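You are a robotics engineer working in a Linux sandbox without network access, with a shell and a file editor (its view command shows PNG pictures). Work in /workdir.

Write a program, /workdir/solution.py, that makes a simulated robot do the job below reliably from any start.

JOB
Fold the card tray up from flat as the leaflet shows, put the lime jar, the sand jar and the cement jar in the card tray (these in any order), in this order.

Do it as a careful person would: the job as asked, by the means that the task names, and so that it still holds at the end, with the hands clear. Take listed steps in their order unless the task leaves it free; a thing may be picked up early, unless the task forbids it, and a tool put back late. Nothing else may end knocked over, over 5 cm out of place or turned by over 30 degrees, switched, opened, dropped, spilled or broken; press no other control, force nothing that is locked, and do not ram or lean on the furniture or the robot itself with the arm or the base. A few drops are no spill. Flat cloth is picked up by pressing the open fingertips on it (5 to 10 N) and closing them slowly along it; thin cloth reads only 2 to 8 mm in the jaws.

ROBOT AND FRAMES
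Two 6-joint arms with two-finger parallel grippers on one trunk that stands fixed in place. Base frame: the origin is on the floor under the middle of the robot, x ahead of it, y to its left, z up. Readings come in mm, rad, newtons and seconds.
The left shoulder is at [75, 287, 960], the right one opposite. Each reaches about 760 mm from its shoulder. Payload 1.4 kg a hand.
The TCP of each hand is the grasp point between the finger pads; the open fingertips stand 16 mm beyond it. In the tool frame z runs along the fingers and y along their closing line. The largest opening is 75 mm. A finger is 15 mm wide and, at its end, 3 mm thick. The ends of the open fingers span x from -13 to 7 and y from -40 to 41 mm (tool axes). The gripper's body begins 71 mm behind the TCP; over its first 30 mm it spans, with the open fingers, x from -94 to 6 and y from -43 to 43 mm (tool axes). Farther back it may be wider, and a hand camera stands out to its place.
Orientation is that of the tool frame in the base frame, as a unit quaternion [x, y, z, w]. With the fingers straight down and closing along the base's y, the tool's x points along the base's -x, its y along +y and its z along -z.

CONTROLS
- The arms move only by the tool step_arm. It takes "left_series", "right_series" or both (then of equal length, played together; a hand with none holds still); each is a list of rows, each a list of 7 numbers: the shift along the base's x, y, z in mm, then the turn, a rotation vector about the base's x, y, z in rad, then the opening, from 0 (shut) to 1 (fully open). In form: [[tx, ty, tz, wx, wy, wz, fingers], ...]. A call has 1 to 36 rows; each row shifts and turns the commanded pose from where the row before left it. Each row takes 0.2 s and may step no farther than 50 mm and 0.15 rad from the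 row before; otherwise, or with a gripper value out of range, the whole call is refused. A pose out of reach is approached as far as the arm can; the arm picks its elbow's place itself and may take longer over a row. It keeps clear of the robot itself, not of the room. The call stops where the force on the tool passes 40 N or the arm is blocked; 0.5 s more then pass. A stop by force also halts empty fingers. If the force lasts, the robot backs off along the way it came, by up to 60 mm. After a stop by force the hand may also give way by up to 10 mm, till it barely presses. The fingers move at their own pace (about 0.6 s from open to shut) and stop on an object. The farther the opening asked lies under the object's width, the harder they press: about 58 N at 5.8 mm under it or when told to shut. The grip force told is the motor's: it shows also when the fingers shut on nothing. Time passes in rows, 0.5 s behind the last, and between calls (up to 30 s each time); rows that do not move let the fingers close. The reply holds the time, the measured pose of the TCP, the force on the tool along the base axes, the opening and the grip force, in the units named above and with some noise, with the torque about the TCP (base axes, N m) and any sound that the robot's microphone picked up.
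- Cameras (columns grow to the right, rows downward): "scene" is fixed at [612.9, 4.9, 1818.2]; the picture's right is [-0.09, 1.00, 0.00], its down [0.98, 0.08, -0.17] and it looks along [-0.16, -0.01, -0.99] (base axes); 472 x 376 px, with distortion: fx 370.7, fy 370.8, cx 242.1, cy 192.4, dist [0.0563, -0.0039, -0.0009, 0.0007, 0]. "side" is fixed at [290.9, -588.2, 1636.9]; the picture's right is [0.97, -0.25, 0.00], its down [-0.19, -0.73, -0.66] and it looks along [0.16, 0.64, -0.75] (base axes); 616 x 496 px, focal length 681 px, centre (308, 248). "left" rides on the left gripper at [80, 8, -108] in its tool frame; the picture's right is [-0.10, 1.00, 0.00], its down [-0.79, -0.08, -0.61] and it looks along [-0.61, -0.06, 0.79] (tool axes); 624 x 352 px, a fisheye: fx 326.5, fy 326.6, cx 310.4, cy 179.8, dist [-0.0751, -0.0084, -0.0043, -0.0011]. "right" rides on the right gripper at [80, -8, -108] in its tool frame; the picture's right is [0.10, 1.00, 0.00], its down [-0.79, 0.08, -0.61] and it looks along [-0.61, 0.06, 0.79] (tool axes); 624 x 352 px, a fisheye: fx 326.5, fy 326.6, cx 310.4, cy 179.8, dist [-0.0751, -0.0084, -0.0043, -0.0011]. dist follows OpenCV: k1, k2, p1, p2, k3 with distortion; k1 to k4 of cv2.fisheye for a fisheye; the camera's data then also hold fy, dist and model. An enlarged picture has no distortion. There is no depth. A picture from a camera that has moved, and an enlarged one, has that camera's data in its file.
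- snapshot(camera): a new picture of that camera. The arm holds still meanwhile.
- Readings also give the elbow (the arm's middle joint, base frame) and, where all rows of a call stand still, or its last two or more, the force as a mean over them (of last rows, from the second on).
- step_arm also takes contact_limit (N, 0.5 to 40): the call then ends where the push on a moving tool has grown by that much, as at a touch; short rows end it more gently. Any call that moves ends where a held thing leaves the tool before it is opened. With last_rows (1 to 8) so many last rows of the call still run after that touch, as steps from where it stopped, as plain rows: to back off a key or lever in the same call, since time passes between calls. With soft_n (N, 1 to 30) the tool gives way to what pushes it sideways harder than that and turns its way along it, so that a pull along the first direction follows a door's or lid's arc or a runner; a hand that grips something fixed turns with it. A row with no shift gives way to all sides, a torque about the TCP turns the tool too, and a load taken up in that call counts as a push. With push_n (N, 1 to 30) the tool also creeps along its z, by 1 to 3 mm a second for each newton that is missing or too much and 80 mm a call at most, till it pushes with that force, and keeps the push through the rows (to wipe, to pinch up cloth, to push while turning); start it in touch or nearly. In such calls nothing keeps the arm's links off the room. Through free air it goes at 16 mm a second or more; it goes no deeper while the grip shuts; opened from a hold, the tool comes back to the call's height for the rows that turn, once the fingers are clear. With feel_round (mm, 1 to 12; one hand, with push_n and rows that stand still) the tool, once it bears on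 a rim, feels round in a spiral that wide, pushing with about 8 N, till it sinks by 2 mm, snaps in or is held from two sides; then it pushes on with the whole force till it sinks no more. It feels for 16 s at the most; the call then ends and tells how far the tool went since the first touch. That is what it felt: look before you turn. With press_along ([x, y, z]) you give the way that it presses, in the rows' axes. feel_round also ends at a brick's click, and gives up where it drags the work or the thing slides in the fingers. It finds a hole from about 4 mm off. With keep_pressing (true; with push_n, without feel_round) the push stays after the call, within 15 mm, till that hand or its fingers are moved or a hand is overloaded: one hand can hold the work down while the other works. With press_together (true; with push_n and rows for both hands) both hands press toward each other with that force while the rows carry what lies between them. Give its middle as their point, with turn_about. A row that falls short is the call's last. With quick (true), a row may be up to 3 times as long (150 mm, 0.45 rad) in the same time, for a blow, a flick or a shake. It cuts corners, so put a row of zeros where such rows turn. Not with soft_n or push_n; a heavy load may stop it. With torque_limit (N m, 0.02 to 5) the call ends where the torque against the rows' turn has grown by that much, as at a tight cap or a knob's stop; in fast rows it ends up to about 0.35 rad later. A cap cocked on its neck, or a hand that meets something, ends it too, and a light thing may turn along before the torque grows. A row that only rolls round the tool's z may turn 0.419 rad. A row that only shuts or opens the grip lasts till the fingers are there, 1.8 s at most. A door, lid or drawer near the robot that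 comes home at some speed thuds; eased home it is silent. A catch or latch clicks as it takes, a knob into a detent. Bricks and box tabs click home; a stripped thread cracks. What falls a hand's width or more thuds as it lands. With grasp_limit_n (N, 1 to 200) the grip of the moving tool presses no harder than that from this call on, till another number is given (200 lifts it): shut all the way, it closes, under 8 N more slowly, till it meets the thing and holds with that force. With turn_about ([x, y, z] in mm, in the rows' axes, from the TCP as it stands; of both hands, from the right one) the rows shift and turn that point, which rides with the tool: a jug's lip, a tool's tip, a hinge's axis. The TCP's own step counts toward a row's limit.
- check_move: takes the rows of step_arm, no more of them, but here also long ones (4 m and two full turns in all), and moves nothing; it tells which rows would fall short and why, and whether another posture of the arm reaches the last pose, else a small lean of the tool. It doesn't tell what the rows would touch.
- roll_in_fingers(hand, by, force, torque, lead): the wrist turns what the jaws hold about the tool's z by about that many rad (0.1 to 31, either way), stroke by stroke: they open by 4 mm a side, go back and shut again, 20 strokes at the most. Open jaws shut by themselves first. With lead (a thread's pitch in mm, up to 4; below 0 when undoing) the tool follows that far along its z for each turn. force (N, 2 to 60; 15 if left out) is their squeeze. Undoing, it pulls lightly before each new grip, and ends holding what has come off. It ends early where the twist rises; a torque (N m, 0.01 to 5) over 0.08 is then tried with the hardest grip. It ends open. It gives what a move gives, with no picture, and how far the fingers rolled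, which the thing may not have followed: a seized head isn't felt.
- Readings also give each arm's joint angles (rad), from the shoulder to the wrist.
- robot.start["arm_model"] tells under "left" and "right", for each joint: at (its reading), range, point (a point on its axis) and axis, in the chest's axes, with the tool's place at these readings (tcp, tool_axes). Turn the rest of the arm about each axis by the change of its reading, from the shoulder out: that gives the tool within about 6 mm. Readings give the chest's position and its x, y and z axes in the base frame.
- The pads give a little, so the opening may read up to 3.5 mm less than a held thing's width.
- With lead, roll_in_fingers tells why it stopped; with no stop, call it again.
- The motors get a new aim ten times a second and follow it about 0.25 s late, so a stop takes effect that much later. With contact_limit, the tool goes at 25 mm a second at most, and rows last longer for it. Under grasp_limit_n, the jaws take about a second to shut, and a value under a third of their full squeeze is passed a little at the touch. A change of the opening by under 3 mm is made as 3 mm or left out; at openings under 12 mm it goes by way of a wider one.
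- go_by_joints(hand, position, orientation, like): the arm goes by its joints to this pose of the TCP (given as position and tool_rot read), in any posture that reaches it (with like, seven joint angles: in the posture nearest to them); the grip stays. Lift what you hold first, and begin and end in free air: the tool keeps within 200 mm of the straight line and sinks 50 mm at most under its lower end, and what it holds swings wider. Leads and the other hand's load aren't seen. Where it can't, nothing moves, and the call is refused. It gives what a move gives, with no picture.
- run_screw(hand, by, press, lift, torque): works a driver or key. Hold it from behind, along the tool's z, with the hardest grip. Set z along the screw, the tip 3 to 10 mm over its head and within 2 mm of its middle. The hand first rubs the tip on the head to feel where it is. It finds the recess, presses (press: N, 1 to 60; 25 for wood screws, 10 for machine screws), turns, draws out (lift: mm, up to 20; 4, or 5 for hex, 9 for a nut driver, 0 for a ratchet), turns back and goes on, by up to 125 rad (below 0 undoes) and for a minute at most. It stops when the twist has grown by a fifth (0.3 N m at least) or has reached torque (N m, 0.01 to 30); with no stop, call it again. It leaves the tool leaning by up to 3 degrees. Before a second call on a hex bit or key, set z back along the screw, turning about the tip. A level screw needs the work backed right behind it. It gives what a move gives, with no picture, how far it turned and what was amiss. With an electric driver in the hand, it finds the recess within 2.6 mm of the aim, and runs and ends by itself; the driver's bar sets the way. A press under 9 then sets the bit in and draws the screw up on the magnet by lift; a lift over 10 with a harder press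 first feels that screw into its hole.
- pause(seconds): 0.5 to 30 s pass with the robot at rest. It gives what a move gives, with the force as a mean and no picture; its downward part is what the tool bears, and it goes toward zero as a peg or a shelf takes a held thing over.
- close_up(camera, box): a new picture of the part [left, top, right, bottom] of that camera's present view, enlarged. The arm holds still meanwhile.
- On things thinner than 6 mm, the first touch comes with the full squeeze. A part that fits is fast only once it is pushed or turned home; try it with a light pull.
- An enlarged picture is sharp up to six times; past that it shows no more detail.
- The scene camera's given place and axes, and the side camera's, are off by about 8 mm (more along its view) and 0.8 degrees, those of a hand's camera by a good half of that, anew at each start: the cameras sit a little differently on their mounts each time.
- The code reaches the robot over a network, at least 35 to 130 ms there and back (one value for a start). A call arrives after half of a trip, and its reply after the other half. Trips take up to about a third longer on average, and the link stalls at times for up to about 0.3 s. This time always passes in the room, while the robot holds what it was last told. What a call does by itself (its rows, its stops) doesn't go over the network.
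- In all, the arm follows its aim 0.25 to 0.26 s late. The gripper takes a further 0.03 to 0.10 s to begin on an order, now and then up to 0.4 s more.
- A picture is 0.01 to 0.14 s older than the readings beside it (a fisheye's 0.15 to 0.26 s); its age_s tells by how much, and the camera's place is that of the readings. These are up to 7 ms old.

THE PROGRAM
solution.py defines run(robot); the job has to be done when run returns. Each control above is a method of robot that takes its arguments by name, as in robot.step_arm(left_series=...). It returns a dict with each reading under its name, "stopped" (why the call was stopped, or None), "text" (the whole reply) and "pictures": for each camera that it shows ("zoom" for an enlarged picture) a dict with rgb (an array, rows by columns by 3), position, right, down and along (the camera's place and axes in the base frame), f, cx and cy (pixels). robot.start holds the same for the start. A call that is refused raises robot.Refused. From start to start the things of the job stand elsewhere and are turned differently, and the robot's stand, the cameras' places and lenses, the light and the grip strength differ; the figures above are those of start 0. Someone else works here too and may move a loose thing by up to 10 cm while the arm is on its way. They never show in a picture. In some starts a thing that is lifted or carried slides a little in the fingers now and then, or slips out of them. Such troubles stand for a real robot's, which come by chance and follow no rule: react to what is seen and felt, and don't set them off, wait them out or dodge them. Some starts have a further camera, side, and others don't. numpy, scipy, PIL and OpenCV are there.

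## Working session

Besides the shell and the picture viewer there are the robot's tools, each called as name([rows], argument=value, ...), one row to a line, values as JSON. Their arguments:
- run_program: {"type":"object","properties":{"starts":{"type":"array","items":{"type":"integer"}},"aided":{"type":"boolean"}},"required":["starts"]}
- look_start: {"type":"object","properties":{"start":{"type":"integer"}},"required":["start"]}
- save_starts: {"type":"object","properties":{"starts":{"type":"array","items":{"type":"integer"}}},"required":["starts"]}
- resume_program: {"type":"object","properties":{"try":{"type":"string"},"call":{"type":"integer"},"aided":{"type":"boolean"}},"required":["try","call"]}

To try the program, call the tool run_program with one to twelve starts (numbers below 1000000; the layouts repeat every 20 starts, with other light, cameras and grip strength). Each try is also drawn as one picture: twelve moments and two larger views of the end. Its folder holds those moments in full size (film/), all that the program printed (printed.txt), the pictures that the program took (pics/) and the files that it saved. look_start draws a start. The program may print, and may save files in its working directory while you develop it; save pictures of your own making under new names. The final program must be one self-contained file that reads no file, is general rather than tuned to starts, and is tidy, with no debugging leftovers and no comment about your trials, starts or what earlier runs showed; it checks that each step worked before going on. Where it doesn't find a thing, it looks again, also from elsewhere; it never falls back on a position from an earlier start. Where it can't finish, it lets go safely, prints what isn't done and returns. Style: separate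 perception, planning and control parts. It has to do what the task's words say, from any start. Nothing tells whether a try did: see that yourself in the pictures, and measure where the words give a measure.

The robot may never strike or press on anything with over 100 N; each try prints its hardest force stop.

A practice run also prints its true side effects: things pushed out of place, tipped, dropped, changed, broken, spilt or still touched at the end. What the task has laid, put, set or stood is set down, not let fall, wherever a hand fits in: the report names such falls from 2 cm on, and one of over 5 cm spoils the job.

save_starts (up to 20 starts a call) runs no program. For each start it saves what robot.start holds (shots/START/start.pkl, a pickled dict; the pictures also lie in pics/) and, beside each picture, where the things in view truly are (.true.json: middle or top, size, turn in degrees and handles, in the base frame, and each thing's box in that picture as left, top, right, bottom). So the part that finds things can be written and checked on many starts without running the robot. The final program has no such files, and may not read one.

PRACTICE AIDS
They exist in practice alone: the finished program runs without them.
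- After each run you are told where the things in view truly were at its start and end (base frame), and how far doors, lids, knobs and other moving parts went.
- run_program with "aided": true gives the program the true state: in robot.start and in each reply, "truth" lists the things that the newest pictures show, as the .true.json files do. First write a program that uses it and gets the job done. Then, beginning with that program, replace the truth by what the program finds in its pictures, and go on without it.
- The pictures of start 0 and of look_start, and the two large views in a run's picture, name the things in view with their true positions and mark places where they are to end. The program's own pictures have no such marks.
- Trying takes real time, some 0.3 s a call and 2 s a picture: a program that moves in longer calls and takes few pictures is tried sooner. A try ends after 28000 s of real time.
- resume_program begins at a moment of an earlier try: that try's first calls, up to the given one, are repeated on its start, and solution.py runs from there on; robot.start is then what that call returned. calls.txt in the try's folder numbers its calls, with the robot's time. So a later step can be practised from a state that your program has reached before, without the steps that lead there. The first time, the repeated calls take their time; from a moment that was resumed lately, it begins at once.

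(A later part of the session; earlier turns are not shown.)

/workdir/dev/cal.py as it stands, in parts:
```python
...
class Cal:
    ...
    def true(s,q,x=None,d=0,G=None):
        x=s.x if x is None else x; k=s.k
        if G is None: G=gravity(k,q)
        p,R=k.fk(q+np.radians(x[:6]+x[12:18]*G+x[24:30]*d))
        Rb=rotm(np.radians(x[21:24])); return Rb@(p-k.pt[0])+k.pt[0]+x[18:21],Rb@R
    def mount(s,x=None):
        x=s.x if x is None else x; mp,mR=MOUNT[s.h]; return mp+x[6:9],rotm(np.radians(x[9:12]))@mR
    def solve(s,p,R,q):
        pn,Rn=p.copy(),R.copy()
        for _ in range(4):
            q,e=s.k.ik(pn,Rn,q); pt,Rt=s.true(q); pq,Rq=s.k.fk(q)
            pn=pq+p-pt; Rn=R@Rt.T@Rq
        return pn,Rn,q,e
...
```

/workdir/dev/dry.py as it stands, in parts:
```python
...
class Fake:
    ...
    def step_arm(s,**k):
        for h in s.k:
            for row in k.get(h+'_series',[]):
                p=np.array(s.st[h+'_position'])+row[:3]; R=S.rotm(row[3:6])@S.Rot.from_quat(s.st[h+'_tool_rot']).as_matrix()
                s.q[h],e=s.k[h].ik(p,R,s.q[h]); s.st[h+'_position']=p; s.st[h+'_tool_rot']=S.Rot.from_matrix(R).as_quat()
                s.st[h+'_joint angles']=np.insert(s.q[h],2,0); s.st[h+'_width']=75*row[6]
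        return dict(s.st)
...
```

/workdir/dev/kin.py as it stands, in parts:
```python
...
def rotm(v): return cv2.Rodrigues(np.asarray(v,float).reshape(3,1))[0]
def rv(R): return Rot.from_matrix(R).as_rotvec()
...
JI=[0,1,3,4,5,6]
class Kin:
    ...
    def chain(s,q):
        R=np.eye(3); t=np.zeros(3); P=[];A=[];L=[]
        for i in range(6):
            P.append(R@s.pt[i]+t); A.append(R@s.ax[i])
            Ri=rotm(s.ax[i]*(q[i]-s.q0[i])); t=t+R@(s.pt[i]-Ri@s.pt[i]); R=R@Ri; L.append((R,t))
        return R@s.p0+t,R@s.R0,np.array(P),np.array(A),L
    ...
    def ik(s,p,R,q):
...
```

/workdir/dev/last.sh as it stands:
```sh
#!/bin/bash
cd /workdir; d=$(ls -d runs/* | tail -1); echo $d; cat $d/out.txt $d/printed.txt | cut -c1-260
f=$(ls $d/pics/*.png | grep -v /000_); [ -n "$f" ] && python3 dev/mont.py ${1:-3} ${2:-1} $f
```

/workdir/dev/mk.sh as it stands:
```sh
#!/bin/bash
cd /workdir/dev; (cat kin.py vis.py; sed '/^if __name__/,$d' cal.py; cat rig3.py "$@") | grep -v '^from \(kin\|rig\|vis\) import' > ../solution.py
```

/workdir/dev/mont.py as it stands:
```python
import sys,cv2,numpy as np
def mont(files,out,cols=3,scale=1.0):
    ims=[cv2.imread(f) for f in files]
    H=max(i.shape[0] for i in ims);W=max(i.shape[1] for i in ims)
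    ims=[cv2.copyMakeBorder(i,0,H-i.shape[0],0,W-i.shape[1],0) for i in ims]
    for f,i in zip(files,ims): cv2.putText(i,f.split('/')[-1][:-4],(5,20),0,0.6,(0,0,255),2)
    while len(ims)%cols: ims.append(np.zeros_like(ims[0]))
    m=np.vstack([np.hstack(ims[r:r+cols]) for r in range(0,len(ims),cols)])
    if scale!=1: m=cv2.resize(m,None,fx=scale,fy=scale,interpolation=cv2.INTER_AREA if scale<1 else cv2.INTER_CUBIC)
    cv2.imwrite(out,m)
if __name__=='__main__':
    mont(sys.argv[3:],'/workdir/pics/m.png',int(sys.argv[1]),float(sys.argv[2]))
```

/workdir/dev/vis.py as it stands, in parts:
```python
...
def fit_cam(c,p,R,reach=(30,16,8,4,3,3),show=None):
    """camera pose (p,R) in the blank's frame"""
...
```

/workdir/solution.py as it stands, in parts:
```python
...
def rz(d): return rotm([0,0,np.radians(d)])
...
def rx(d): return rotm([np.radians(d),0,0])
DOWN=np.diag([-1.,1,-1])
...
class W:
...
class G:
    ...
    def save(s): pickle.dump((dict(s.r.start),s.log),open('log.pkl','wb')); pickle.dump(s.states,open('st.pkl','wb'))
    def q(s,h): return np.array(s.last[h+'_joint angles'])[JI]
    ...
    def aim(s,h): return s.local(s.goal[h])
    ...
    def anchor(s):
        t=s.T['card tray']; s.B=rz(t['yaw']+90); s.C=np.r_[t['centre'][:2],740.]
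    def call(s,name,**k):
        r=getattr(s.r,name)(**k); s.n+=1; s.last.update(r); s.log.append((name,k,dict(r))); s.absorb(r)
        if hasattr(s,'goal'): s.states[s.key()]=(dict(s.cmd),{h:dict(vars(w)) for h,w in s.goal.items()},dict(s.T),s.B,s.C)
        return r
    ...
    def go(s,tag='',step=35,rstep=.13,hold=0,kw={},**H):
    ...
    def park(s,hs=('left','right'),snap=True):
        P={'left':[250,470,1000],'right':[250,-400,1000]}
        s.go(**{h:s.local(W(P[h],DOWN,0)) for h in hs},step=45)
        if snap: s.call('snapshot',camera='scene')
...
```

```bash
cd /workdir; bash dev/last.sh 2 1
```

```text
runs/042_start8
4 press t -2.6 th 0.0 A 64.2,-1.1 h0 4.9 w 69.4 G 0 F 2,-24 x 365 tilt 0 time 9.4
5 close t -2.2 th 0.2 A 66.3,-2.5 h0 6.0 w 56.5 G 12 F -1,-21 x 368 tilt 0 time 11.8
6    lift t 16.3 th 19.9 A 59.5,-2.6 h0 5.1 w 55.9 G 9 F -6,-22 x 368 tilt 0 time 14.8
7    lift t 28.9 th 32.3 A 61.6,-1.2 h0 2.9 w 54.3 G 13 F -4,-16 x 367 tilt 0 time 17.0
11 rel  l [71,-1,14] d[0,-1,2] F[2,-1,0] w70/0 | tray [2, 0, 1] yaw 0 tilt 0 B=12
12 press t -3.0 th 12.5 A 63.9,-0.3 h0 17.0 w 69.6 G 0 F 2,-22 x 367 tilt 0 time 26.7
13 close t -2.4 th 12.6 A 68.1,-2.3 h0 18.2 w 54.6 G 11 F -3,-22 x 370 tilt 0 time 29.1
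14    lift t 20.9 th 37.5 A 59.6,-2.3 h0 17.3 w 53.9 G 13 F -5,-22 x 370 tilt 0 time 32.7
15    lift t 37.1 th 53.6 A 63.4,1.2 h0 14.5 w 52.5 G 12 F -2,-12 x 370 tilt 0 time 35.3
19 rel  l [70,0,13] d[1,0,1] F[6,-2,-1] w70/0 | tray [2, 0, 2] yaw 0 tilt 0 B=26
20 press t -2.8 th 26.0 A 63.9,-1.3 h0 30.4 w 69.8 G 0 F 2,-22 x 369 tilt 0 time 44.8
21 close t -2.8 th 25.8 A 66.7,-2.3 h0 31.0 w 50.0 G 9 F -1,-22 x 372 tilt 0 time 47.1
22    lift t 20.4 th 52.1 A 59.0,-2.3 h0 30.9 w 48.5 G 13 F -4,-20 x 372 tilt 0 time 50.8
23    lift t 37.2 th 69.1 A 62.0,0.8 h0 28.1 w 47.3 G 7 F -1,-13 x 372 tilt 0 time 53.4
27 rel  l [70,1,13] d[1,1,1] F[-2,0,1] w70/0 | tray [3, 0, 2] yaw 0 tilt 0 B=36
28 press t -3.0 th 36.2 A 64.3,-1.5 h0 39.3 w 69.3 G 0 F 7,-22 x 372 tilt 0 time 63.2
30 shut t -7.3 th 80.9 A 66.6,-1.7 h0 60.6 w 2.4 G 31 F 2,-24 x 376 tilt 0 time 68.4
32 loose  l [64,0,2] d[-2,0,-1] F[1,0,-2] w21/0 | tray [-13, 0, 1] yaw 0 tilt 0 B=63
33 up  l [63,1,16] d[-5,1,-5] F[0,-1,0] w21/0 | tray [-14, 0, 10] yaw 0 tilt 4 B=58
34 pinch  l [62,0,19] d[-6,0,-3] F[0,0,1] w2/50 | tray [-5, 1, 10] yaw 0 tilt 5 F=3 B=78
35 over  l [51,3,14] d[-5,3,-4] F[-5,1,-9] w2/50 | tray [-14, 5, 7] yaw 0 tilt 5 F=5 B=111
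36 over  l [50,1,18] d[-2,1,3] F[2,-2,-28] w3/50 | tray [-14, 5, 10] yaw 0 tilt 7 F=7 B=124
37 over  l [50,1,19] d[0,1,6] F[4,0,-27] w3/50 | tray [-14, 5, 10] yaw 0 tilt 7 F=7 B=132
38 over  l [50,1,18] d[1,1,7] F[4,0,-23] w4/51 | tray [-14, 5, 10] yaw 0 tilt 7 F=7 B=138 rbe=-6 lbe=-6
39 held  l [50,1,18] d[1,1,8] F[3,-1,-23] w3/50 | tray [-14, 5, 10] yaw 0 tilt 7 F=7 B=138 rbe=-8 lbe=-8
40 back  l [67,0,23] d[-1,0,2] F[4,-1,-1] w2/50 | tray [1, -1, 13] yaw 0 tilt 5 B=79
41 moved  l [101,10,25] d[-1,0,2] F[5,-1,0] w2/50 | tray [35, 8, 14] yaw 0 tilt 6 B=78
43 off  l [100,11,120] d[-1,1,-4] F[5,-1,2] w40/0 | tray [35, 8, 1] yaw 0 tilt 0 B=78
45 press t 0.1 th 1.1 A 71.6,-1.9 h0 3.9 w 69.8 G 0 F 1,-22 x 411 tilt 0 time 101.8
46 close t -0.2 th 1.2 A 70.3,-1.8 h0 4.3 w 58.2 G 13 F -1,-22 x 409 tilt 0 time 104.2
47    lift t 18.7 th 21.8 A 63.8,0.1 h0 3.2 w 57.4 G 9 F -4,-20 x 409 tilt 0 time 107.2
48    lift t 31.5 th 4.9 A 67.2,-0.4 h0 -24.4 w 48.1 G 0 F -2,-15 x 409 tilt 0 time 109.9
52 rel  l [-72,1,10] d[-1,1,-2] F[-3,0,3] w70/0 | tray [-3, 0, 1] yaw 0 tilt 0 F=5 B=78
53 press t 0.3 th 5.3 A 73.3,-4.4 h0 10.5 w 70.5 G 0 F -2,-24 x 408 tilt 2 time 119.7
54 close t -0.1 th 5.3 A 72.9,-5.1 h0 11.5 w 55.5 G 11 F -2,-22 x 407 tilt 3 time 122.1
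55    lift t 23.5 th 27.4 A 66.1,0.7 h0 4.1 w 54.5 G 12 F -4,-21 x 407 tilt 0 time 125.7
56    lift t 39.1 th 43.3 A 65.4,1.5 h0 3.1 w 53.9 G 15 F 0,-11 x 407 tilt 0 time 128.3
60 rel  l [-68,2,10] d[0,2,-2] F[-1,1,0] w70/0 | tray [-1, 0, 1] yaw 0 tilt 0 F=19 B=78
61 press t 0.2 th 19.2 A 72.4,-2.0 h0 21.9 w 70.4 G 0 F 1,-23 x 407 tilt 0 time 137.7
62 close t -0.3 th 19.3 A 71.8,-1.6 h0 22.1 w 53.8 G 14 F -1,-22 x 405 tilt 0 time 140.1
63    lift t 23.8 th 45.5 A 65.2,0.2 h0 21.7 w 52.2 G 13 F -4,-19 x 405 tilt 0 time 143.8
64    lift t 39.6 th 62.1 A 64.7,1.1 h0 21.1 w 50.9 G 12 F -1,-12 x 405 tilt 0 time 146.8
68 rel  l [-68,0,9] d[1,0,-3] F[-2,1,1] w70/0 | tray [-3, -1, 1] yaw 0 tilt 0 F=31 B=78
69 press t 0.3 th 31.3 A 72.2,-2.4 h0 33.3 w 70.0 G 0 F -0,-23 x 404 tilt 0 time 156.4
70 close t -0.6 th 38.4 A 70.6,-1.5 h0 39.0 w 44.2 G 5 F -0,-22 x 401 tilt 0 time 158.8
71   l [-69,4,4] d[-1,4,1] F[0,0,-1] w44/2 | tray [-3, 1, 2] yaw 0 tilt 0 F=48 B=78
STOP stopped in row 6 (left hand): the held thing left the tool; the commanded pose is now the measured one []
```

```bash
cd /workdir/dev; cat > t9.py <<'E'
from cal import *
import sys
run=sys.argv[1]; h='left'
st,log=pickle.load(open(f'../runs/{run}/log.pkl','rb'))
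k=Kin(st,h); p=np.array(st[h+'_position'],float); R=Rot.from_quat(st[h+'_tool_rot']).as_matrix(); q=np.array(st[h+'_joint angles'])[JI]
np.set_printoptions(precision=2)
for n,(name,kw,r) in enumerate(log,1):
    for row in kw.get(h+'_series',[]):
        p=p+row[:3]; R=rotm(row[3:6])@R
    if h+'_joint angles' not in r: continue
    qm=np.array(r[h+'_joint angles'])[JI]; qc,e=k.ik(p,R,qm)
    pp,RR,P,A,_=k.chain(qm); tau=np.cross(A,pp-P)@r[h+'_ft_force']/1000+A@r[h+'_ft_torque']
    if str(n) in sys.argv[2:]: print(n,'q',np.degrees(qm).round(1),'cmd-q',np.degrees(qc-qm),'tau',-tau,'F',r[h+'_ft_force'],r[h+'_ft_torque'])
E
python3 t9.py 042_start8 3 4 5 11 12 44 45 46 52 53; python3 -c "
import pickle,numpy as np; np.set_printoptions(precision=2,suppress=True,linewidth=200); print(pickle.load(open('x_start8.pkl','rb')));print(pickle.load(open('x_start0.pkl','rb')))"
```

```text
3 q [ 21.5  47.4  84.1  48.4  87.  -69.7] cmd-q [ 0.33  0.4   0.19 -0.32 -0.01 -0.38] tau [-0.14 -0.24 -1.57 -1.33  0.06 -0.29] F [-5.4, 1.2, 1.8] [0.02, -0.03, 0.05]
4 q [ 22.1  50.4  85.6  43.7  88.1 -69.1] cmd-q [-0.29  5.97  2.81 -5.01 -3.56 -1.27] tau [-0.68 10.16  4.96 -0.1  -0.76 -0.02] F [-1.8, -1.0, 24.5] [-0.07, -0.59, -0.05]
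5 q [ 22.1  49.7  86.9  42.6  87.9 -69.3] cmd-q [-0.03  5.8   3.4  -3.48 -3.77 -0.72] tau [-0.03  7.95  3.95 -0.64 -0.54 -0.11] F [1.0, -0.7, 20.9] [0.12, 0.68, 0.13]
11 q [ 21.7  50.1  82.1  47.6  87.3 -70.3] cmd-q [-0.29  0.45 -0.16  0.12 -0.32 -0.15] tau [ 0.17 -0.61 -0.99 -0.61 -0.02 -0.07] F [-2.3, 1.2, -0.3] [-0.02, 0.0, -0.03]
12 q [ 21.8  50.8  84.6  44.5  87.6 -69.7] cmd-q [-0.05  5.97  3.09 -5.46 -3.05 -0.8 ] tau [-0.89  9.1   4.42 -0.13 -0.48 -0.07] F [-1.9, -1.6, 21.9] [-0.09, -0.49, 0.0]
44 q [ 32.8  19.7 131.8  23.3  88.6 -59. ] cmd-q [ 1.04 -0.19  1.5  -2.21  1.48  0.97] tau [-0.25  0.65  0.47 -0.03  0.12 -0.02] F [-0.3, -0.9, 2.7] [0.0, 0.1, 0.01]
45 q [ 33.2  24.3 133.2  19.3  87.7 -58.6] cmd-q [ 0.67  4.06  4.58  1.3  -4.72  1.3 ] tau [ 0.06  6.19  4.06  0.61 -1.16  0.11] F [1.0, -0.3, 21.8] [0.06, -0.72, 0.01]
46 q [ 32.8  24.9 132.3  19.6  88.3 -59. ] cmd-q [ 0.48  3.88  4.28  0.56 -4.62  1.05] tau [-0.76  6.32  3.98  0.49 -0.74  0.05] F [-0.9, -2.6, 22.4] [0.1, -0.7, -0.01]
52 q [ 33.9  21.8 133.9  20.2  88.7 -57.7] cmd-q [ 0.94 -1.25  1.76 -2.43  1.39  0.7 ] tau [ 0.33 -0.18  0.76  0.68 -0.18  0.23] F [3.3, 0.1, -2.9] [-0.03, 0.01, -0.09]
53 q [ 33.8  23.9 134.1  19.   87.7 -58. ] cmd-q [ 0.39  4.05  4.32  1.29 -4.72  1.03] tau [-0.71  6.39  3.76  0.3  -0.76  0.  ] F [-1.8, -2.1, 23.9] [0.06, -0.8, 0.0]
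{'left': array([ 0.48,  1.58, -0.89,  3.12,  1.53,  2.42,  6.88, -6.23, -8.67, -0.15, -0.86,  0.21, -0.  , -0.03,  0.15,  0.52,  0.49,  0.1 , 13.1 ,  2.39, -1.63, -0.29, -1.14, -0.12, -0.22, -0.01,  0.11,
        0.16, -0.03, -0.05]), 'right': array([-0.26,  0.43, -1.32,  0.29, -1.92, -1.21, -5.02,  0.92,  2.25, -0.42, -0.27,  0.35,  0.  ,  0.04,  0.2 ,  0.32,  0.29,  0.1 ,  1.73, -2.96, -2.69, -0.15, -1.23, -0.06, -0.1 , -0.05, -0.04,
       -0.07, -0.01, -0.02])}
{'left': array([ 0.32,  0.68, -0.88,  4.99,  0.35, -1.  , -1.34,  4.08,  2.4 , -0.43, -0.49,  0.14, -0.  ,  0.01,  0.1 ,  0.55,  0.51,  0.1 , 19.05,  2.38, -5.51, -0.49, -0.81, -0.08, -0.15, -0.09, -0.07,
       -0.13,  0.02, -0.02]), 'right': array([ 0.01,  0.43, -1.15,  0.86, -0.12,  1.05, -4.09,  3.24,  4.38,  0.01,  0.07,  0.31,  0.  , -0.01,  0.29,  0.37,  0.52,  0.1 ,  5.22, -1.25, -2.3 , -0.2 , -0.99,  0.  , -0.13, -0.01,  0.01,
        0.03, -0.06, -0.02])}
```

```bash
cd /workdir/dev; sed -i "s/print(n,'q'.*/print(n,'dq',np.degrees(qc-qm).round(1),'dp',(p-pp).round(1),'dr',np.degrees(rv(R@RR.T)).round(1),[l for l in r['text'].split('\\\\n') if not l.startswith(('left_','right_','t:','chest','truth'))][:2])/" t9.py; python3 t9.py 042_start8 1 19 27 28 29 30 31 32 33 34 40 41 42 43 44 52 60 68 | cut -c1-250
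```

```text
1 dq [-0.5  0.3 -0.6  0.3 -0.3 -0.3] dp [0.1 1.6 1.2] dr [-0.3 -0.2  0.2] ["left joints allow a turn about the tool's z of: [1.396, -2.967]", "right joints allow a turn about the tool's z of: [2.618, -1.745]"]
19 dq [-0.  -0.   0.2 -0.1 -0.4 -0.2] dp [-0.9 -0.4 -0.9] dr [-0.3  0.2 -0.1] ["left joints allow a turn about the tool's z of: [0.698, -3.316]"]
27 dq [ 0.1  0.4 -0.6  0.6 -0.3 -0.1] dp [-0.6 -1.5 -1. ] dr [-0.1  0.5 -0.2] ["left joints allow a turn about the tool's z of: [0.698, -3.316]"]
28 dq [-0.   6.1  3.  -5.3 -2.8 -0.8] dp [-24.3   1.1 -55.8] dr [-1.2  4.6 -0.7] ["left joints allow a turn about the tool's z of: [0.698, -3.491]"]
29 dq [-0.   5.8  3.4 -3.3 -3.1 -0.2] dp [-34.4   4.1 -53.6] dr [-0.7  6.7 -0.1] ["left joints allow a turn about the tool's z of: [0.698, -3.316]"]
30 dq [-0.2  6.   3.  -8.  -1.3 -0.7] dp [-10.7   2.2 -53.6] dr [-0.9  1.3 -0.3] ["left joints allow a turn about the tool's z of: [0.698, -3.316]"]
31 dq [-0.   1.1  0.2 -0.7 -0.5 -0.1] dp [-2.5 -0.5 -8.4] dr [-0.3  0.7 -0.1] ["left joints allow a turn about the tool's z of: [0.698, -3.316]"]
32 dq [ 0.1  0.8  0.5 -0.6 -0.   0.1] dp [-3.6  0.7 -7.1] dr [ 0.2  0.6 -0. ] ["left joints allow a turn about the tool's z of: [0.698, -3.316]"]
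33 dq [ 0.  -0.6 -0.3 -0.1  0.4  0. ] dp [ 4.6 -0.7  5.3] dr [-0.  -1.1  0. ] ["left joints allow a turn about the tool's z of: [0.698, -3.316]"]
34 dq [-0.1 -0.5 -0.  -0.9  0.4 -0.1] dp [ 5.9 -0.4  3.1] dr [-0.2 -1.5  0. ] ["left joints allow a turn about the tool's z of: [0.698, -3.316]"]
40 dq [ 0.3 -0.8  1.7 -2.3  0.7  0.1] dp [ 0.8 -0.4 -1.4] dr [ 0.2 -1.5 -0.2] ["left joints allow a turn about the tool's z of: [0.698, -3.316]"]
41 dq [ 0.3 -1.   2.3 -2.7  0.8  0.1] dp [ 0.8 -0.2 -1.3] dr [ 0.3 -1.6 -0.2] ["left joints allow a turn about the tool's z of: [0.698, -3.491]"]
42 dq [ 0.2 -1.4  3.  -3.   0.7  0.1] dp [-0.9  0.8 -1.5] dr [ 0.2 -1.5 -0.1] ["left joints allow a turn about the tool's z of: [0.698, -3.491]"]
43 dq [ 0.3 -2.5  3.2 -3.   0.8  0.2] dp [ 1.  -0.7  4.5] dr [-0.  -2.4 -0.2] ["left joints allow a turn about the tool's z of: [0.698, -3.491]"]
44 dq [ 1.  -0.2  1.5 -2.2  1.5  1. ] dp [-1.8 -0.2 -2.7] dr [ 0.7 -1.5  0.1] ["left joints allow a turn about the tool's z of: [0.873, -3.316]"]
52 dq [ 0.9 -1.2  1.8 -2.4  1.4  0.7] dp [ 0.5 -1.1  1.4] dr [ 0.  -2.3 -0.1] ["left joints allow a turn about the tool's z of: [1.047, -3.316]"]
60 dq [ 1.1 -1.1  1.7 -2.2  1.1  0.9] dp [-0.9 -2.2  1. ] dr [-0.1 -2.  -0.1] ["left joints allow a turn about the tool's z of: [1.047, -3.316]"]
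68 dq [ 0.9 -1.3  1.8 -2.   1.3  0.8] dp [-1.3 -0.1  1.6] dr [ 0.1 -1.9  0. ] ["left joints allow a turn about the tool's z of: [1.047, -3.316]"]
```

```bash
cd /workdir/dev; cat > e26.py <<'E'
@guard
def run(robot):
    global FLEX
    FLEX=np.zeros(6)
    g=G(robot,8); g.park(); data=[]
    for h,p,R in(('left',[50,30,3],rz(-90)@DOWN),('left',[-50,30,3],rz(-90)@DOWN),('right',[0,-40,3],rx(25)@rz(90)@DOWN)):
        p=np.array(p,float)
        g.go(**{h:[W(p+[0,0,120],R),W(p+[0,0,20],R)]})
        def shot(F):
            g.call('pause',seconds=.5); r=g.call('snapshot',camera=h); data.append((h,np.array(F,float),g.q(h),g.cmd[h],r['pictures'][h],dict(g.T['card tray']),g.aim(h).p))
        g.go(**{h:W(p+[0,0,5],R)},step=5); shot((0,0,0))
        for F in((0,0,-4),(0,0,-12),(0,0,-22),(5,0,-22),(-5,0,-22),(0,5,-22),(0,-5,-22),(0,0,-22),(0,0,-8)):
            g.go(str(F),**{h:W(p,R,0,F)},step=5); shot(F)
        g.go(**{h:[W(p,R),W(p+[0,0,120],R)]}); g.park([h]); g.anchor()
    pickle.dump(data,open('flex.pkl','wb')); g.save()
E
bash mk.sh p5.py e26.py; cd ..; sed -i 's/pickle.dump(data,open(.flex.pkl.,.wb.)); g.save()/pickle.dump(data,open("flex.pkl","wb")); g.save()/' solution.py; python3 dev/dry.py 8
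```

```text
(no output)
```

run_program(starts=[8], aided=true)

```text
start 8: the program ran to its end; ended at 91 s after 94 calls; force stops 0; side effects: keep box is still touched; picture: runs/043_start8/film.png
truly, at the start (base frame, mm): card tray middle [365.0, 180.0, 741.0], turned -90.0 degrees; lime jar middle [323.0, -140.0, 777.0], turned -90.0 degrees; card tray inside top [369.0, 180.0, 743.0], turned -90.0 degrees; sand jar middle [405.0, -140.0, 777.0], turned -90.0 degrees; cement jar middle [487.0, -140.0, 777.0], turned -90.0 degrees; jar tray middle [405.0, -140.0, 745.0], turned -90.0 degrees; card tray front wall middle [269.0, 180.0, 741.0], turned to 0.0 degrees (shut 90.0, open 0.0); card tray right inner wall middle [365.0, -22.0, 741.0], turned to 0.0 degrees (shut 90.0, open 0.0); card tray right front ear middle [271.0, 45.0, 741.0], turned to 0.0 degrees (shut 90.0, open 0.0); card tray right wall top middle [365.0, 10.0, 741.0], turned to 0.0 degrees (shut 90.0, open 0.0); card tray right outer wall middle [365.0, 42.0, 741.0], turned to 0.0 degrees (shut 90.0, open 0.0); card tray back wall middle [461.0, 180.0, 741.0], turned to 0.0 degrees (shut 90.0, open 0.0); card tray left front ear middle [271.0, 315.0, 741.0], turned to 0.0 degrees (shut 90.0, open 0.0); card tray left outer wall middle [365.0, 318.0, 741.0], turned to 0.0 degrees (shut 90.0, open 0.0); card tray right back ear middle [459.0, 45.0, 741.0], turned to 0.0 degrees (shut 90.0, open 0.0); card tray left wall top middle [365.0, 350.0, 741.0], turned to 0.0 degrees (shut 90.0, open 0.0)
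truly, at the end (base frame, mm): card tray middle [365.0, 180.0, 741.0], turned -90.0 degrees; lime jar middle [323.0, -140.0, 777.0], turned -90.0 degrees; card tray inside top [369.0, 180.0, 743.0], turned -90.0 degrees; sand jar middle [405.0, -140.0, 777.0], turned -90.0 degrees; cement jar middle [487.0, -140.0, 777.0], turned -90.0 degrees; card tray right outer wall middle [365.0, 43.0, 742.0], turned to 0.0 degrees (shut 90.0, open 0.0); card tray back wall middle [461.0, 180.0, 742.0], turned to 0.0 degrees (shut 90.0, open 0.0); card tray front wall middle [269.0, 180.0, 742.0], turned to 0.1 degrees (shut 90.0, open 0.0); card tray right wall top middle [365.0, 10.0, 742.0], turned to -0.0 degrees (shut 90.0, open 0.0); card tray right back ear middle [459.0, 46.0, 742.0], turned to 0.0 degrees (shut 90.0, open 0.0); card tray right front ear middle [271.0, 46.0, 742.0], turned to 0.0 degrees (shut 90.0, open 0.0); card tray right inner wall middle [365.0, -21.0, 742.0], turned to -0.0 degrees (shut 90.0, open 0.0); card tray left outer wall middle [365.0, 318.0, 742.0], turned to 0.0 degrees (shut 90.0, open 0.0); card tray left back ear middle [459.0, 315.0, 742.0], turned to 0.0 degrees (shut 90.0, open 0.0); card tray left front ear middle [271.0, 315.0, 742.0], turned to 0.0 degrees (shut 90.0, open 0.0); card tray left wall top middle [365.0, 350.0, 742.0], turned to -0.0 degrees (shut 90.0, open 0.0)
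truly, parts that move: card tray front wall turns from 90 (shut) to 0 (open) degrees: 0 at the start, 0 to 0.1 on the way, 0.1 at the end; card tray right inner wall turns from 90 (shut) to 0 (open) degrees: 0 at the start, 0 to 0 on the way, -0 at the end; card tray right front ear turns from 90 (shut) to 0 (open) degrees: 0 at the start, 0 to 0 on the way, 0 at the end; card tray right wall top turns from 90 (shut) to 0 (open) degrees: 0 at the start, 0 to 0 on the way, -0 at the end; card tray right outer wall turns from 90 (shut) to 0 (open) degrees: 0 at the start, 0 to 0 on the way, 0 at the end; card tray back wall turns from 90 (shut) to 0 (open) degrees: 0 at the start, 0 to 0 on the way, 0 at the end; card tray left front ear turns from 90 (shut) to 0 (open) degrees: 0 at the start, 0 to 0 on the way, 0 at the end; card tray left outer wall turns from 90 (shut) to 0 (open) degrees: 0 at the start, 0 to 0 on the way, 0 at the end
```

```bash
cd /workdir/dev; cat > t10.py <<'E'
from cal import *
np.set_printoptions(precision=1)
data=pickle.load(open('../runs/043_start8/flex.pkl','rb')); st=pickle.load(open('../shots/8/start.pkl','rb')); X=pickle.load(open('x_start8.pkl','rb'))
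C=np.array([365,180,740.]); rows=[]
for i,(h,F,q,cmd,c,t,aim) in enumerate(data):
    k=Kin(st,h); cal=Cal(k,h,X[h]); p,R=cal.true(q); mp,mR=cal.mount()
    pc,Rc,info=fit_cam(c,p+R@mp-C,R@mR,show=f'../pics/f{i}.png' if i in(3,13,23) else None)
    Rt=Rc@mR.T; pt=pc+C-Rt@mp; off=np.array([-1,0,16.])
    qc,_=k.ik(*cmd,q); tau=np.array([80,80,80,10,10,10.])*(qc-q)
    pp,RR,P,A,_=k.chain(q); J=np.r_[np.cross(A,pp-P).T,A.T]; dq=np.degrees(np.linalg.solve(J,np.r_[pt-p,rv(Rt@R.T)]))
    tf=np.cross(A,pp+RR@off-P)@F/1000
    print(h[0],F.astype(int),info['n'],'est',p+R@off-C-aim,'true',pt+Rt@off-C-aim,'rot',np.degrees(rv(Rt@R.T)),'dq',dq,'tau',tau.round(1),'ff',tf.round(1))
E
python3 t10.py
```

```text
Traceback (most recent call last):
  File "/workdir/dev/t10.py", line 3, in <module>
    data=pickle.load(open('../runs/043_start8/flex.pkl','rb')); st=pickle.load(open('../shots/8/start.pkl','rb')); X=pickle.load(open('x_start8.pkl','rb'))
                     ~~~~^^^^^^^^^^^^^^^^^^^^^^^^^^^^^^^^^^^^
FileNotFoundError: [Errno 2] No such file or directory: '../runs/043_start8/flex.pkl'
```

```bash
cd /workdir; ls runs/043_start8; cut -c1-150 runs/043_start8/out.txt | tail -6
```

```text
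calls.txt
film
film.png
log.pkl
out.txt
pics
printed.txt
solution.py
st.pkl
81 (0, 0, -22)  r [-3,-47,1] d[-3,-7,-2] F[1,1,-23] w0/39 | tray [0, 0, 1] yaw 0 tilt 0 
84 (5, 0, -22)  r [2,-47,2] d[2,-7,-1] F[6,2,-23] w0/39 | tray [0, 0, 1] yaw 0 tilt 0 
87 (-5, 0, -22)  r [-8,-47,0] d[-8,-7,-3] F[-6,-1,-23] w0/39 | tray [0, 0, 1] yaw 0 tilt 0 
90 (0, 5, -22)  r [-2,-44,2] d[-2,-4,-1] F[2,6,-23] w0/38 | tray [0, 0, 1] yaw 0 tilt 0 
93 (0, -5, -22)  r [2,-44,6] d[2,-4,3] F[-3,-2,-4] w0/39 | tray [0, 0, 1] yaw 0 tilt 0 
STOP stopped in row 4 (right hand): the arm was blocked (hand on something outside); the commanded pose is now the measured one []
```

```bash
cd /workdir/dev; python3 - <<'E'
s=open('t10.py').read()
s=s.replace("data=pickle.load(open('../runs/043_start8/flex.pkl','rb'));","""st,log=pickle.load(open('../runs/043_start8/log.pkl','rb')); S=list(pickle.load(open('../runs/043_start8/st.pkl','rb')).values()); data=[]
for (name,kw,r),s in zip(log,S):
    h=kw.get('camera')
    if h in('left','right'): data.append((h,s[1][h]['F'],np.array(r[h+'_joint angles'])[JI],s[0][h],r['pictures'][h],0,s[1][h]['p']-[365,180,740]))
print(len(log),len(S))
""").replace("\n st=","\nst=")
s=s.replace("'ff',tf.round(1))","'ff',tf.round(1),round(np.linalg.norm(cmd[0]-pp)),round(np.degrees(np.linalg.norm(rv(cmd[1]@RR.T)))))")
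open('t10.py','w').write(s)
E
python3 t10.py | sed 's/  */ /g'
```

```text
Traceback (most recent call last):
  File "/workdir/dev/t10.py", line 6, in <module>
    if h in('left','right'): data.append((h,s[1][h]['F'],np.array(r[h+'_joint angles'])[JI],s[0][h],r['pictures'][h],0,s[1][h]['p']-[365,180,740]))
                                                                  ~^^^^^^^^^^^^^^^^^^^
KeyError: 'left_joint angles'
```

```bash
cd /workdir/dev; python3 - <<'E'
s=open('t10.py').read()
a=s.index('for (name'); b=s.index('print(len')
s=s[:a]+"""S=pickle.load(open('../runs/043_start8/st.pkl','rb')); last=dict(st)
for name,kw,r in log:
    last.update(r); h=kw.get('camera'); s=S[(round(last['t'],1),*last['left_position'],*last['right_position'])]
    if h in('left','right'): data.append((h,s[1][h]['F'],np.array(last[h+'_joint angles'])[JI],s[0][h],r['pictures'][h],0,s[1][h]['p']-[365,180,740]))
"""+s[b:]
open('t10.py','w').write(s)
E
python3 t10.py | sed 's/  */ /g'
```

```text
94 63
l [0 0 0] 115 est [ 1.3 -1. 2.4] true [2.6 3. 0.3] rot [0.1 1.5 0.2] dq [-0.9 1.3 -1.8 1.9 -0.5 -0.7] tau [-0.1 0.4 0.3 -0. 0. -0. ] ff [0. 0. 0. 0. 0. 0.] 3 0
l [ 0 0 -4] 116 est [-2.6 -0.1 -0.4] true [-2. 3. -0.5] rot [0.3 0.9 0. ] dq [-0.5 0.6 -1.1 1.4 -0.1 -0.5] tau [ 0.1 1.4 0.6 -0.1 -0.1 -0. ] ff [ 0. 1.4 0.7 -0. -0.1 0. ] 9 1
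l [ 0 0 -12] 117 est [-2.9 -0.3 -1.5] true [-2.3 2.8 -0.3] rot [ 0.5 0.6 -0. ] dq [-0.4 0.3 -0.9 1.3 0.2 -0.4] tau [ 0.1 3.9 2.1 -0. -0.3 -0. ] ff [ 0. 4.1 2.2 -0. -0.4 0. ] 31 4
l [ 0 0 -22] 115 est [-3.6 -1.4 -3.4] true [-2.2 2.9 -0.5] rot [0.6 0.5 0.1] dq [-0.5 0.1 -1.1 1.7 0.4 -0.5] tau [-0.1 7.1 3.8 -0. -0.6 -0. ] ff [ 0. 7.6 4. -0.1 -0.7 0. ] 56 9
l [ 5 0 -22] 114 est [-1.5 0.7 -2.8] true [-1.9 3. -0.8] rot [ 0.5 1. -0.1] dq [-0.3 0.3 -1.2 2. 0.1 -0.4] tau [-0.2 6.1 2. -1.2 -0.4 -0.2] ff [-0.5 6.6 2. -1.2 -0.4 -0.2] 32 3
l [ -5 0 -22] 115 est [-9.8 -0.8 -5.2] true [-1.9 2.8 -0.8] rot [ 0.5 -0.4 0.1] dq [-0.7 0.2 -1.7 1.3 0.6 -0.5] tau [ 0. 7.5 5.8 1. -1. 0.2] ff [ 0.5 8.5 5.8 1. -1.1 0.2] 87 17
l [ 0 5 -22] 114 est [-6.5 3.2 -3.8] true [-2.2 2.8 -0.5] rot [-0.1 -0. -0.1] dq [-0.2 0.1 -1.2 1.1 -0.1 -0.3] tau [-1.7 7.1 4.8 0.3 0.1 0. ] ff [-1.7 7.9 4.7 0.3 0.1 0. ] 64 10
l [ 0 -5 -22] 115 est [-3.6 -3.2 -3.3] true [-2.1 2.8 -0.6] rot [0.9 0.7 0.2] dq [-0.7 0.2 -1.2 1.9 0.6 -0.5] tau [ 1.5 6.6 3.3 -0.5 -1.5 0. ] ff [ 1.8 7.2 3.2 -0.5 -1.6 0. ] 55 10
l [ 0 0 -22] 115 est [-3.9 -1.1 -3.2] true [-2.2 2.7 -0.5] rot [ 0.6 0.5 -0. ] dq [-0.4 0.2 -1. 1.6 0.4 -0.5] tau [-0.1 7. 4. -0. -0.7 -0. ] ff [ 0. 7.6 4. -0.1 -0.7 0. ] 56 9
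l [ 0 0 -8] 115 est [-3.1 0.5 -1.1] true [-2.1 2.9 -0.5] rot [ 0.4 0.7 -0.1] dq [-0.3 0.5 -1.1 1.4 0.2 -0.4] tau [ 0.1 2.5 1.5 -0.1 -0.2 -0. ] ff [ 0. 2.8 1.5 -0. -0.3 0. ] 19 3
l [0 0 0] 104 est [ 1.9 -0.4 1.8] true [-0.1 2.5 0.6] rot [ 0.2 -0.3 0.1] dq [-0.1 -0.4 1.1 -0.9 0.3 -0.1] tau [ 0.3 0.4 0.4 -0. 0. -0. ] ff [0. 0. 0. 0. 0. 0.] 3 0
l [ 0 0 -4] 100 est [-1.7 0.1 0. ] true [-3.2 3.3 -0.9] rot [ 0.3 -0.4 0.1] dq [-0.1 -0.3 1. -0.9 0.5 -0.1] tau [ 0.2 1.1 0.5 -0.1 -0.1 -0. ] ff [ 0. 1. 0.6 -0. -0.1 0. ] 6 1
l [ 0 0 -12] 100 est [-2.7 -0.1 -1. ] true [-3.1 3.2 -0.9] rot [ 0.4 -0.5 0.1] dq [-0.2 -0.4 0.8 -0.6 0.6 -0.1] tau [ 0. 2.8 1.6 -0.1 -0.3 -0. ] ff [ 0. 3. 1.7 -0.1 -0.4 0. ] 19 3
l [ 0 0 -22] 100 est [-3.1 -0.8 -2.1] true [-3. 3.1 -0.8] rot [ 0.6 -0.5 -0. ] dq [-0.2 -0.5 0.5 -0.1 0.8 -0.3] tau [ 0. 4.8 3.4 -0.2 -0.6 -0. ] ff [ 0. 5.5 3.1 -0.2 -0.7 0. ] 36 6
l [ 5 0 -22] 99 est [-0.7 0.9 -1.5] true [-2.8 3.3 -0.6] rot [ 0.4 -0. -0.1] dq [-0. -0.5 0.6 0.1 0.3 -0.1] tau [-0.3 4. 1.3 -1.3 -0.3 -0.2] ff [-0.5 4.5 1.1 -1.3 -0.3 -0.2] 21 4
l [ -5 0 -22] 99 est [-8.3 -0.5 -3.1] true [-3. 3.3 -0.8] rot [ 0.6 -1.4 0.1] dq [-0.5 -0.6 0.3 -0.6 1.2 -0.4] tau [-0. 5.7 4.8 0.9 -1. 0.2] ff [ 0.5 6.3 5. 0.9 -1.1 0.2] 70 14
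l [ 0 5 -22] 99 est [-7.1 4. -2.8] true [-3.1 3.3 -0.9] rot [-0.1 -1.3 -0.2] dq [ 0.1 -0.6 0.3 -0.9 0.5 -0.1] tau [-1.2 5.2 4. 0.4 0.1 -0. ] ff [-1.2 5.9 4.1 0.3 0.1 0. ] 49 9
l [ 0 -5 -22] 100 est [-2.3 -2.2 -2.1] true [-3.2 3.2 -1. ] rot [ 0.8 -0.4 0.1] dq [-0.3 -0.5 0.7 -0.1 0.9 -0.2] tau [ 0.7 4.3 2.3 -0.7 -1.5 -0. ] ff [ 1.3 5. 2. -0.8 -1.5 0. ] 34 8
l [ 0 0 -22] 99 est [-2.8 -0.6 -2. ] true [-3. 3.1 -0.8] rot [ 0.6 -0.4 0. ] dq [-0.2 -0.5 0.5 -0.1 0.7 -0.2] tau [-0.3 4.8 3.3 -0.2 -0.7 -0. ] ff [ 0. 5.5 3.1 -0.2 -0.7 0. ] 36 6
l [ 0 0 -8] 99 est [-1.8 1. -0.6] true [-3. 3.2 -0.8] rot [ 0.4 -0.4 -0.2] dq [ 0.1 -0.3 0.7 -0.5 0.5 -0.1] tau [ 0. 1.5 1.5 -0.1 -0.3 -0. ] ff [ 0. 2. 1.1 -0.1 -0.3 0. ] 13 2
r [0 0 0] 125 est [ 3.5 -0.3 4.7] true [ 4.5 -1. 3.7] rot [-0.2 0.2 -0. ] dq [-0.1 0.4 -0.6 0.6 -0.1 -0.1] tau [ 0.3 0.9 -0.3 0. -0.1 -0. ] ff [0. 0. 0. 0. 0. 0.] 6 1
r [ 0 0 -4] 124 est [ 0.6 -3.8 2.7] true [ 2.1 -3.4 3.3] rot [ 0. -0. 0.1] dq [-0.1 0.2 -0.6 0.4 -0. -0.2] tau [ 0.3 2.8 0.9 0.1 0. -0. ] ff [0. 2.1 1.2 0.2 0.1 0. ] 25 3
r [ 0 0 -12] 124 est [-0.9 -4.7 0.4] true [ 1.8 -3.9 3.2] rot [ 0.4 -0.3 -0.1] dq [-0.2 -0.2 -0.2 -0. -0. -0.1] tau [ 0.1 6.5 3.4 0.5 0.2 -0. ] ff [0. 6.2 3.5 0.7 0.2 0. ] 69 10
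r [ 0 0 -22] 124 est [-2.8 -8.5 -2.7] true [ 2.2 -3.4 3. ] rot [ 1.1 -0.5 -0.1] dq [-0.2 -0.1 -1. -0.2 -0.3 0. ] tau [ 0.1 11.5 6. 1. 0.3 0. ] ff [ 0. 11.2 6.2 1.1 0.4 -0. ] 121 18
r [ 5 0 -22] 124 est [ 1.7 -7.1 -1.2] true [ 2.2 -3.5 3. ] rot [0.7 0.1 0.2] dq [ 0. -0.2 -0.6 0.2 -0.5 0. ] tau [-1.8 10.9 5.1 0.4 1. -0.2] ff [-2.2 10.7 5.3 0.4 1.1 -0.2] 108 15
r [ -5 0 -22] 124 est [-7.8 -6.7 -2.9] true [ 2.2 -3.3 3. ] rot [ 1. -1.1 -0.6] dq [-0.6 -0. -1.2 -0.3 0.2 -0.1] tau [ 1.8 12.4 6.4 1.8 -0.4 0.2] ff [ 2.2 11.8 7.3 1.9 -0.3 0.2] 141 24
r [ 0 5 -22] 124 est [-3.3 -2.9 -0.9] true [ 2.3 -3.6 3. ] rot [ 0.3 -0.3 -0.4] dq [-0.5 -0.2 -0.6 0.3 0.1 -0.1] tau [ 1.3 10.7 4.7 0.1 -0.1 -0. ] ff [ 1.5 10.5 4.9 0.2 -0.1 0. ] 98 12
```

```bash
cd /workdir/dev; cat > t11.py <<'E'
from cal import *
import sys,glob,os
np.set_printoptions(precision=2)
for run in sys.argv[1:]:
  st,log=pickle.load(open(f'../runs/{run}/log.pkl','rb'))
  for h in('left','right'):
    k=Kin(st,h); p=np.array(st[h+'_position'],float); R=Rot.from_quat(st[h+'_tool_rot']).as_matrix(); q=np.array(st[h+'_joint angles'])[JI]; b=np.zeros(6); out=[]
    for n,(name,kw,r) in enumerate(log,1):
        for row in kw.get(h+'_series',[]):
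            p=p+row[:3]; R=rotm(row[3:6])@R; qn,_=k.ik(p,R,q); b=np.clip(b+np.degrees(qn-q)/.6,-1,1); q=qn
        if r.get('stopped'): break
        if h+'_series' in kw and r[h+'_position'][2]>775 and r[h+'_finger_force']<45:
            d=np.degrees(q-np.array(r[h+'_joint angles'])[JI])
            if np.abs(d).max()<1.3: out.append((b,d))
    if len(out)<3: continue
    b,d=np.array(out).transpose(1,0,2)
    f=(b*d).sum(0)/(b*b).sum(0); print(run,h,len(b),'f',f,'res',(d-f*b).std(0),'mean',(d-f*b).mean(0),'raw',d.std(0))
E
python3 t11.py 043_start8 042_start8 028_start8 018_start19 2>&1 | tail; grep -n "def run" -A25 e3.py | head -50
```

```text
043_start8 left 7 f [ 0.26  0.45  0.27  0.09 -0.06  0.18] res [0.19 0.13 0.23 0.21 0.15 0.15] mean [ 0.02 -0.03 -0.17  0.12 -0.05 -0.09] raw [0.3  0.44 0.27 0.21 0.16 0.19]
028_start8 left 4 f [ 0.53  0.43 -0.    0.12  0.07 -0.04] res [0.15 0.08 0.11 0.12 0.21 0.26] mean [-0.39  0.4   0.16 -0.16 -0.22  0.07] raw [0.49 0.43 0.11 0.21 0.25 0.27]
Traceback (most recent call last):
  File "/workdir/dev/t11.py", line 5, in <module>
    st,log=pickle.load(open(f'../runs/{run}/log.pkl','rb'))
                       ~~~~^^^^^^^^^^^^^^^^^^^^^^^^^^^^^^^
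FileNotFoundError: [Errno 2] No such file or directory: '../runs/018_start19/log.pkl'
1:def run(robot):
2-    g=Rig(robot)
3-    T={t['name']:t for t in robot.start['truth']}
4-    C=np.array(T['card tray']['centre'],float)
5-    rng=np.random.default_rng(1)
6-    park={'left':([250,430,1000],DOWN,1.0),'right':([250,-400,1000],DOWN,1.0)}
7-    g.go(**park)
8-    g.zoom('scene',C,290)
9-    for h,sg in (('left',1),('right',-1)):
10-        k=g.kin[h]; n=0
11-        while n<16:
12-            yaw=rng.uniform(-100,100); R=rx(-sg*rng.uniform(-10,45))@ry(rng.uniform(-30,20))@rz(yaw)@DOWN
13-            al=R@[-0.61,0,0.79]
14-            if al[2]>-0.55: continue
15-            aim=C+np.r_[rng.uniform(-50,50),rng.uniform(-80,80),0]
16-            dist=rng.uniform(200,330)
17-            dirn=R@[-0.42,0,0.9]
18-            p=aim-dirn*dist-R@[80,0,-108]
19-            if p[2]<800 or p[0]<260 or p[0]>520: continue
20-            if min((p+R@c)[2] for c in([-94,60,-71],[-94,-60,-71],[80,0,-108]))<830: continue
21-            q=g.q(h); ok=True; c,Rc=g.cmd[h]
22-            for f in np.linspace(0,1,8):
23-                q,e=k.ik(c+f*(p-c),rotm(f*rv(R@Rc.T))@Rc,q)
24-                if e>1 or np.minimum(q-k.lim[:,0],k.lim[:,1]-q).min()<0.03: ok=False
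25-            if not ok: continue
26-            n+=1
```

```bash
cd /workdir/dev; cat > e27.py <<'E'
def run(robot):
    rng=np.random.default_rng(0); log=[]; H=('left','right'); st=robot.start
    cur={h:(np.array(st[h+'_position'],float),Rot.from_quat(st[h+'_tool_rot']).as_matrix()) for h in H}
    mid={'left':np.array([380,260,900.]),'right':np.array([380,-160,900.])}
    for i in range(60):
        rows={}; N=10 if i==0 else 5
        for h in H:
            p,R=cur[h]
            if i%3==0: pn=mid[h]+rng.uniform(-40,40,3); Rn=rotm(rng.uniform(-.15,.15,3))@DOWN
            else: pn=p+rng.uniform(-8,8,3); Rn=rotm(rng.uniform(-.03,.03,3))@R
            rows[h+'_series']=[[*map(float,(pn-p)/N),*map(float,rv(Rn@R.T)/N),1.]]*N; cur[h]=(pn,Rn)
        r=robot.step_arm(**rows); log.append(('step_arm',rows,dict(r)))
    pickle.dump((dict(st),log),open('log.pkl','wb'))
E
(cat kin.py e27.py) > ../solution.py
```

```text
(no output)
```

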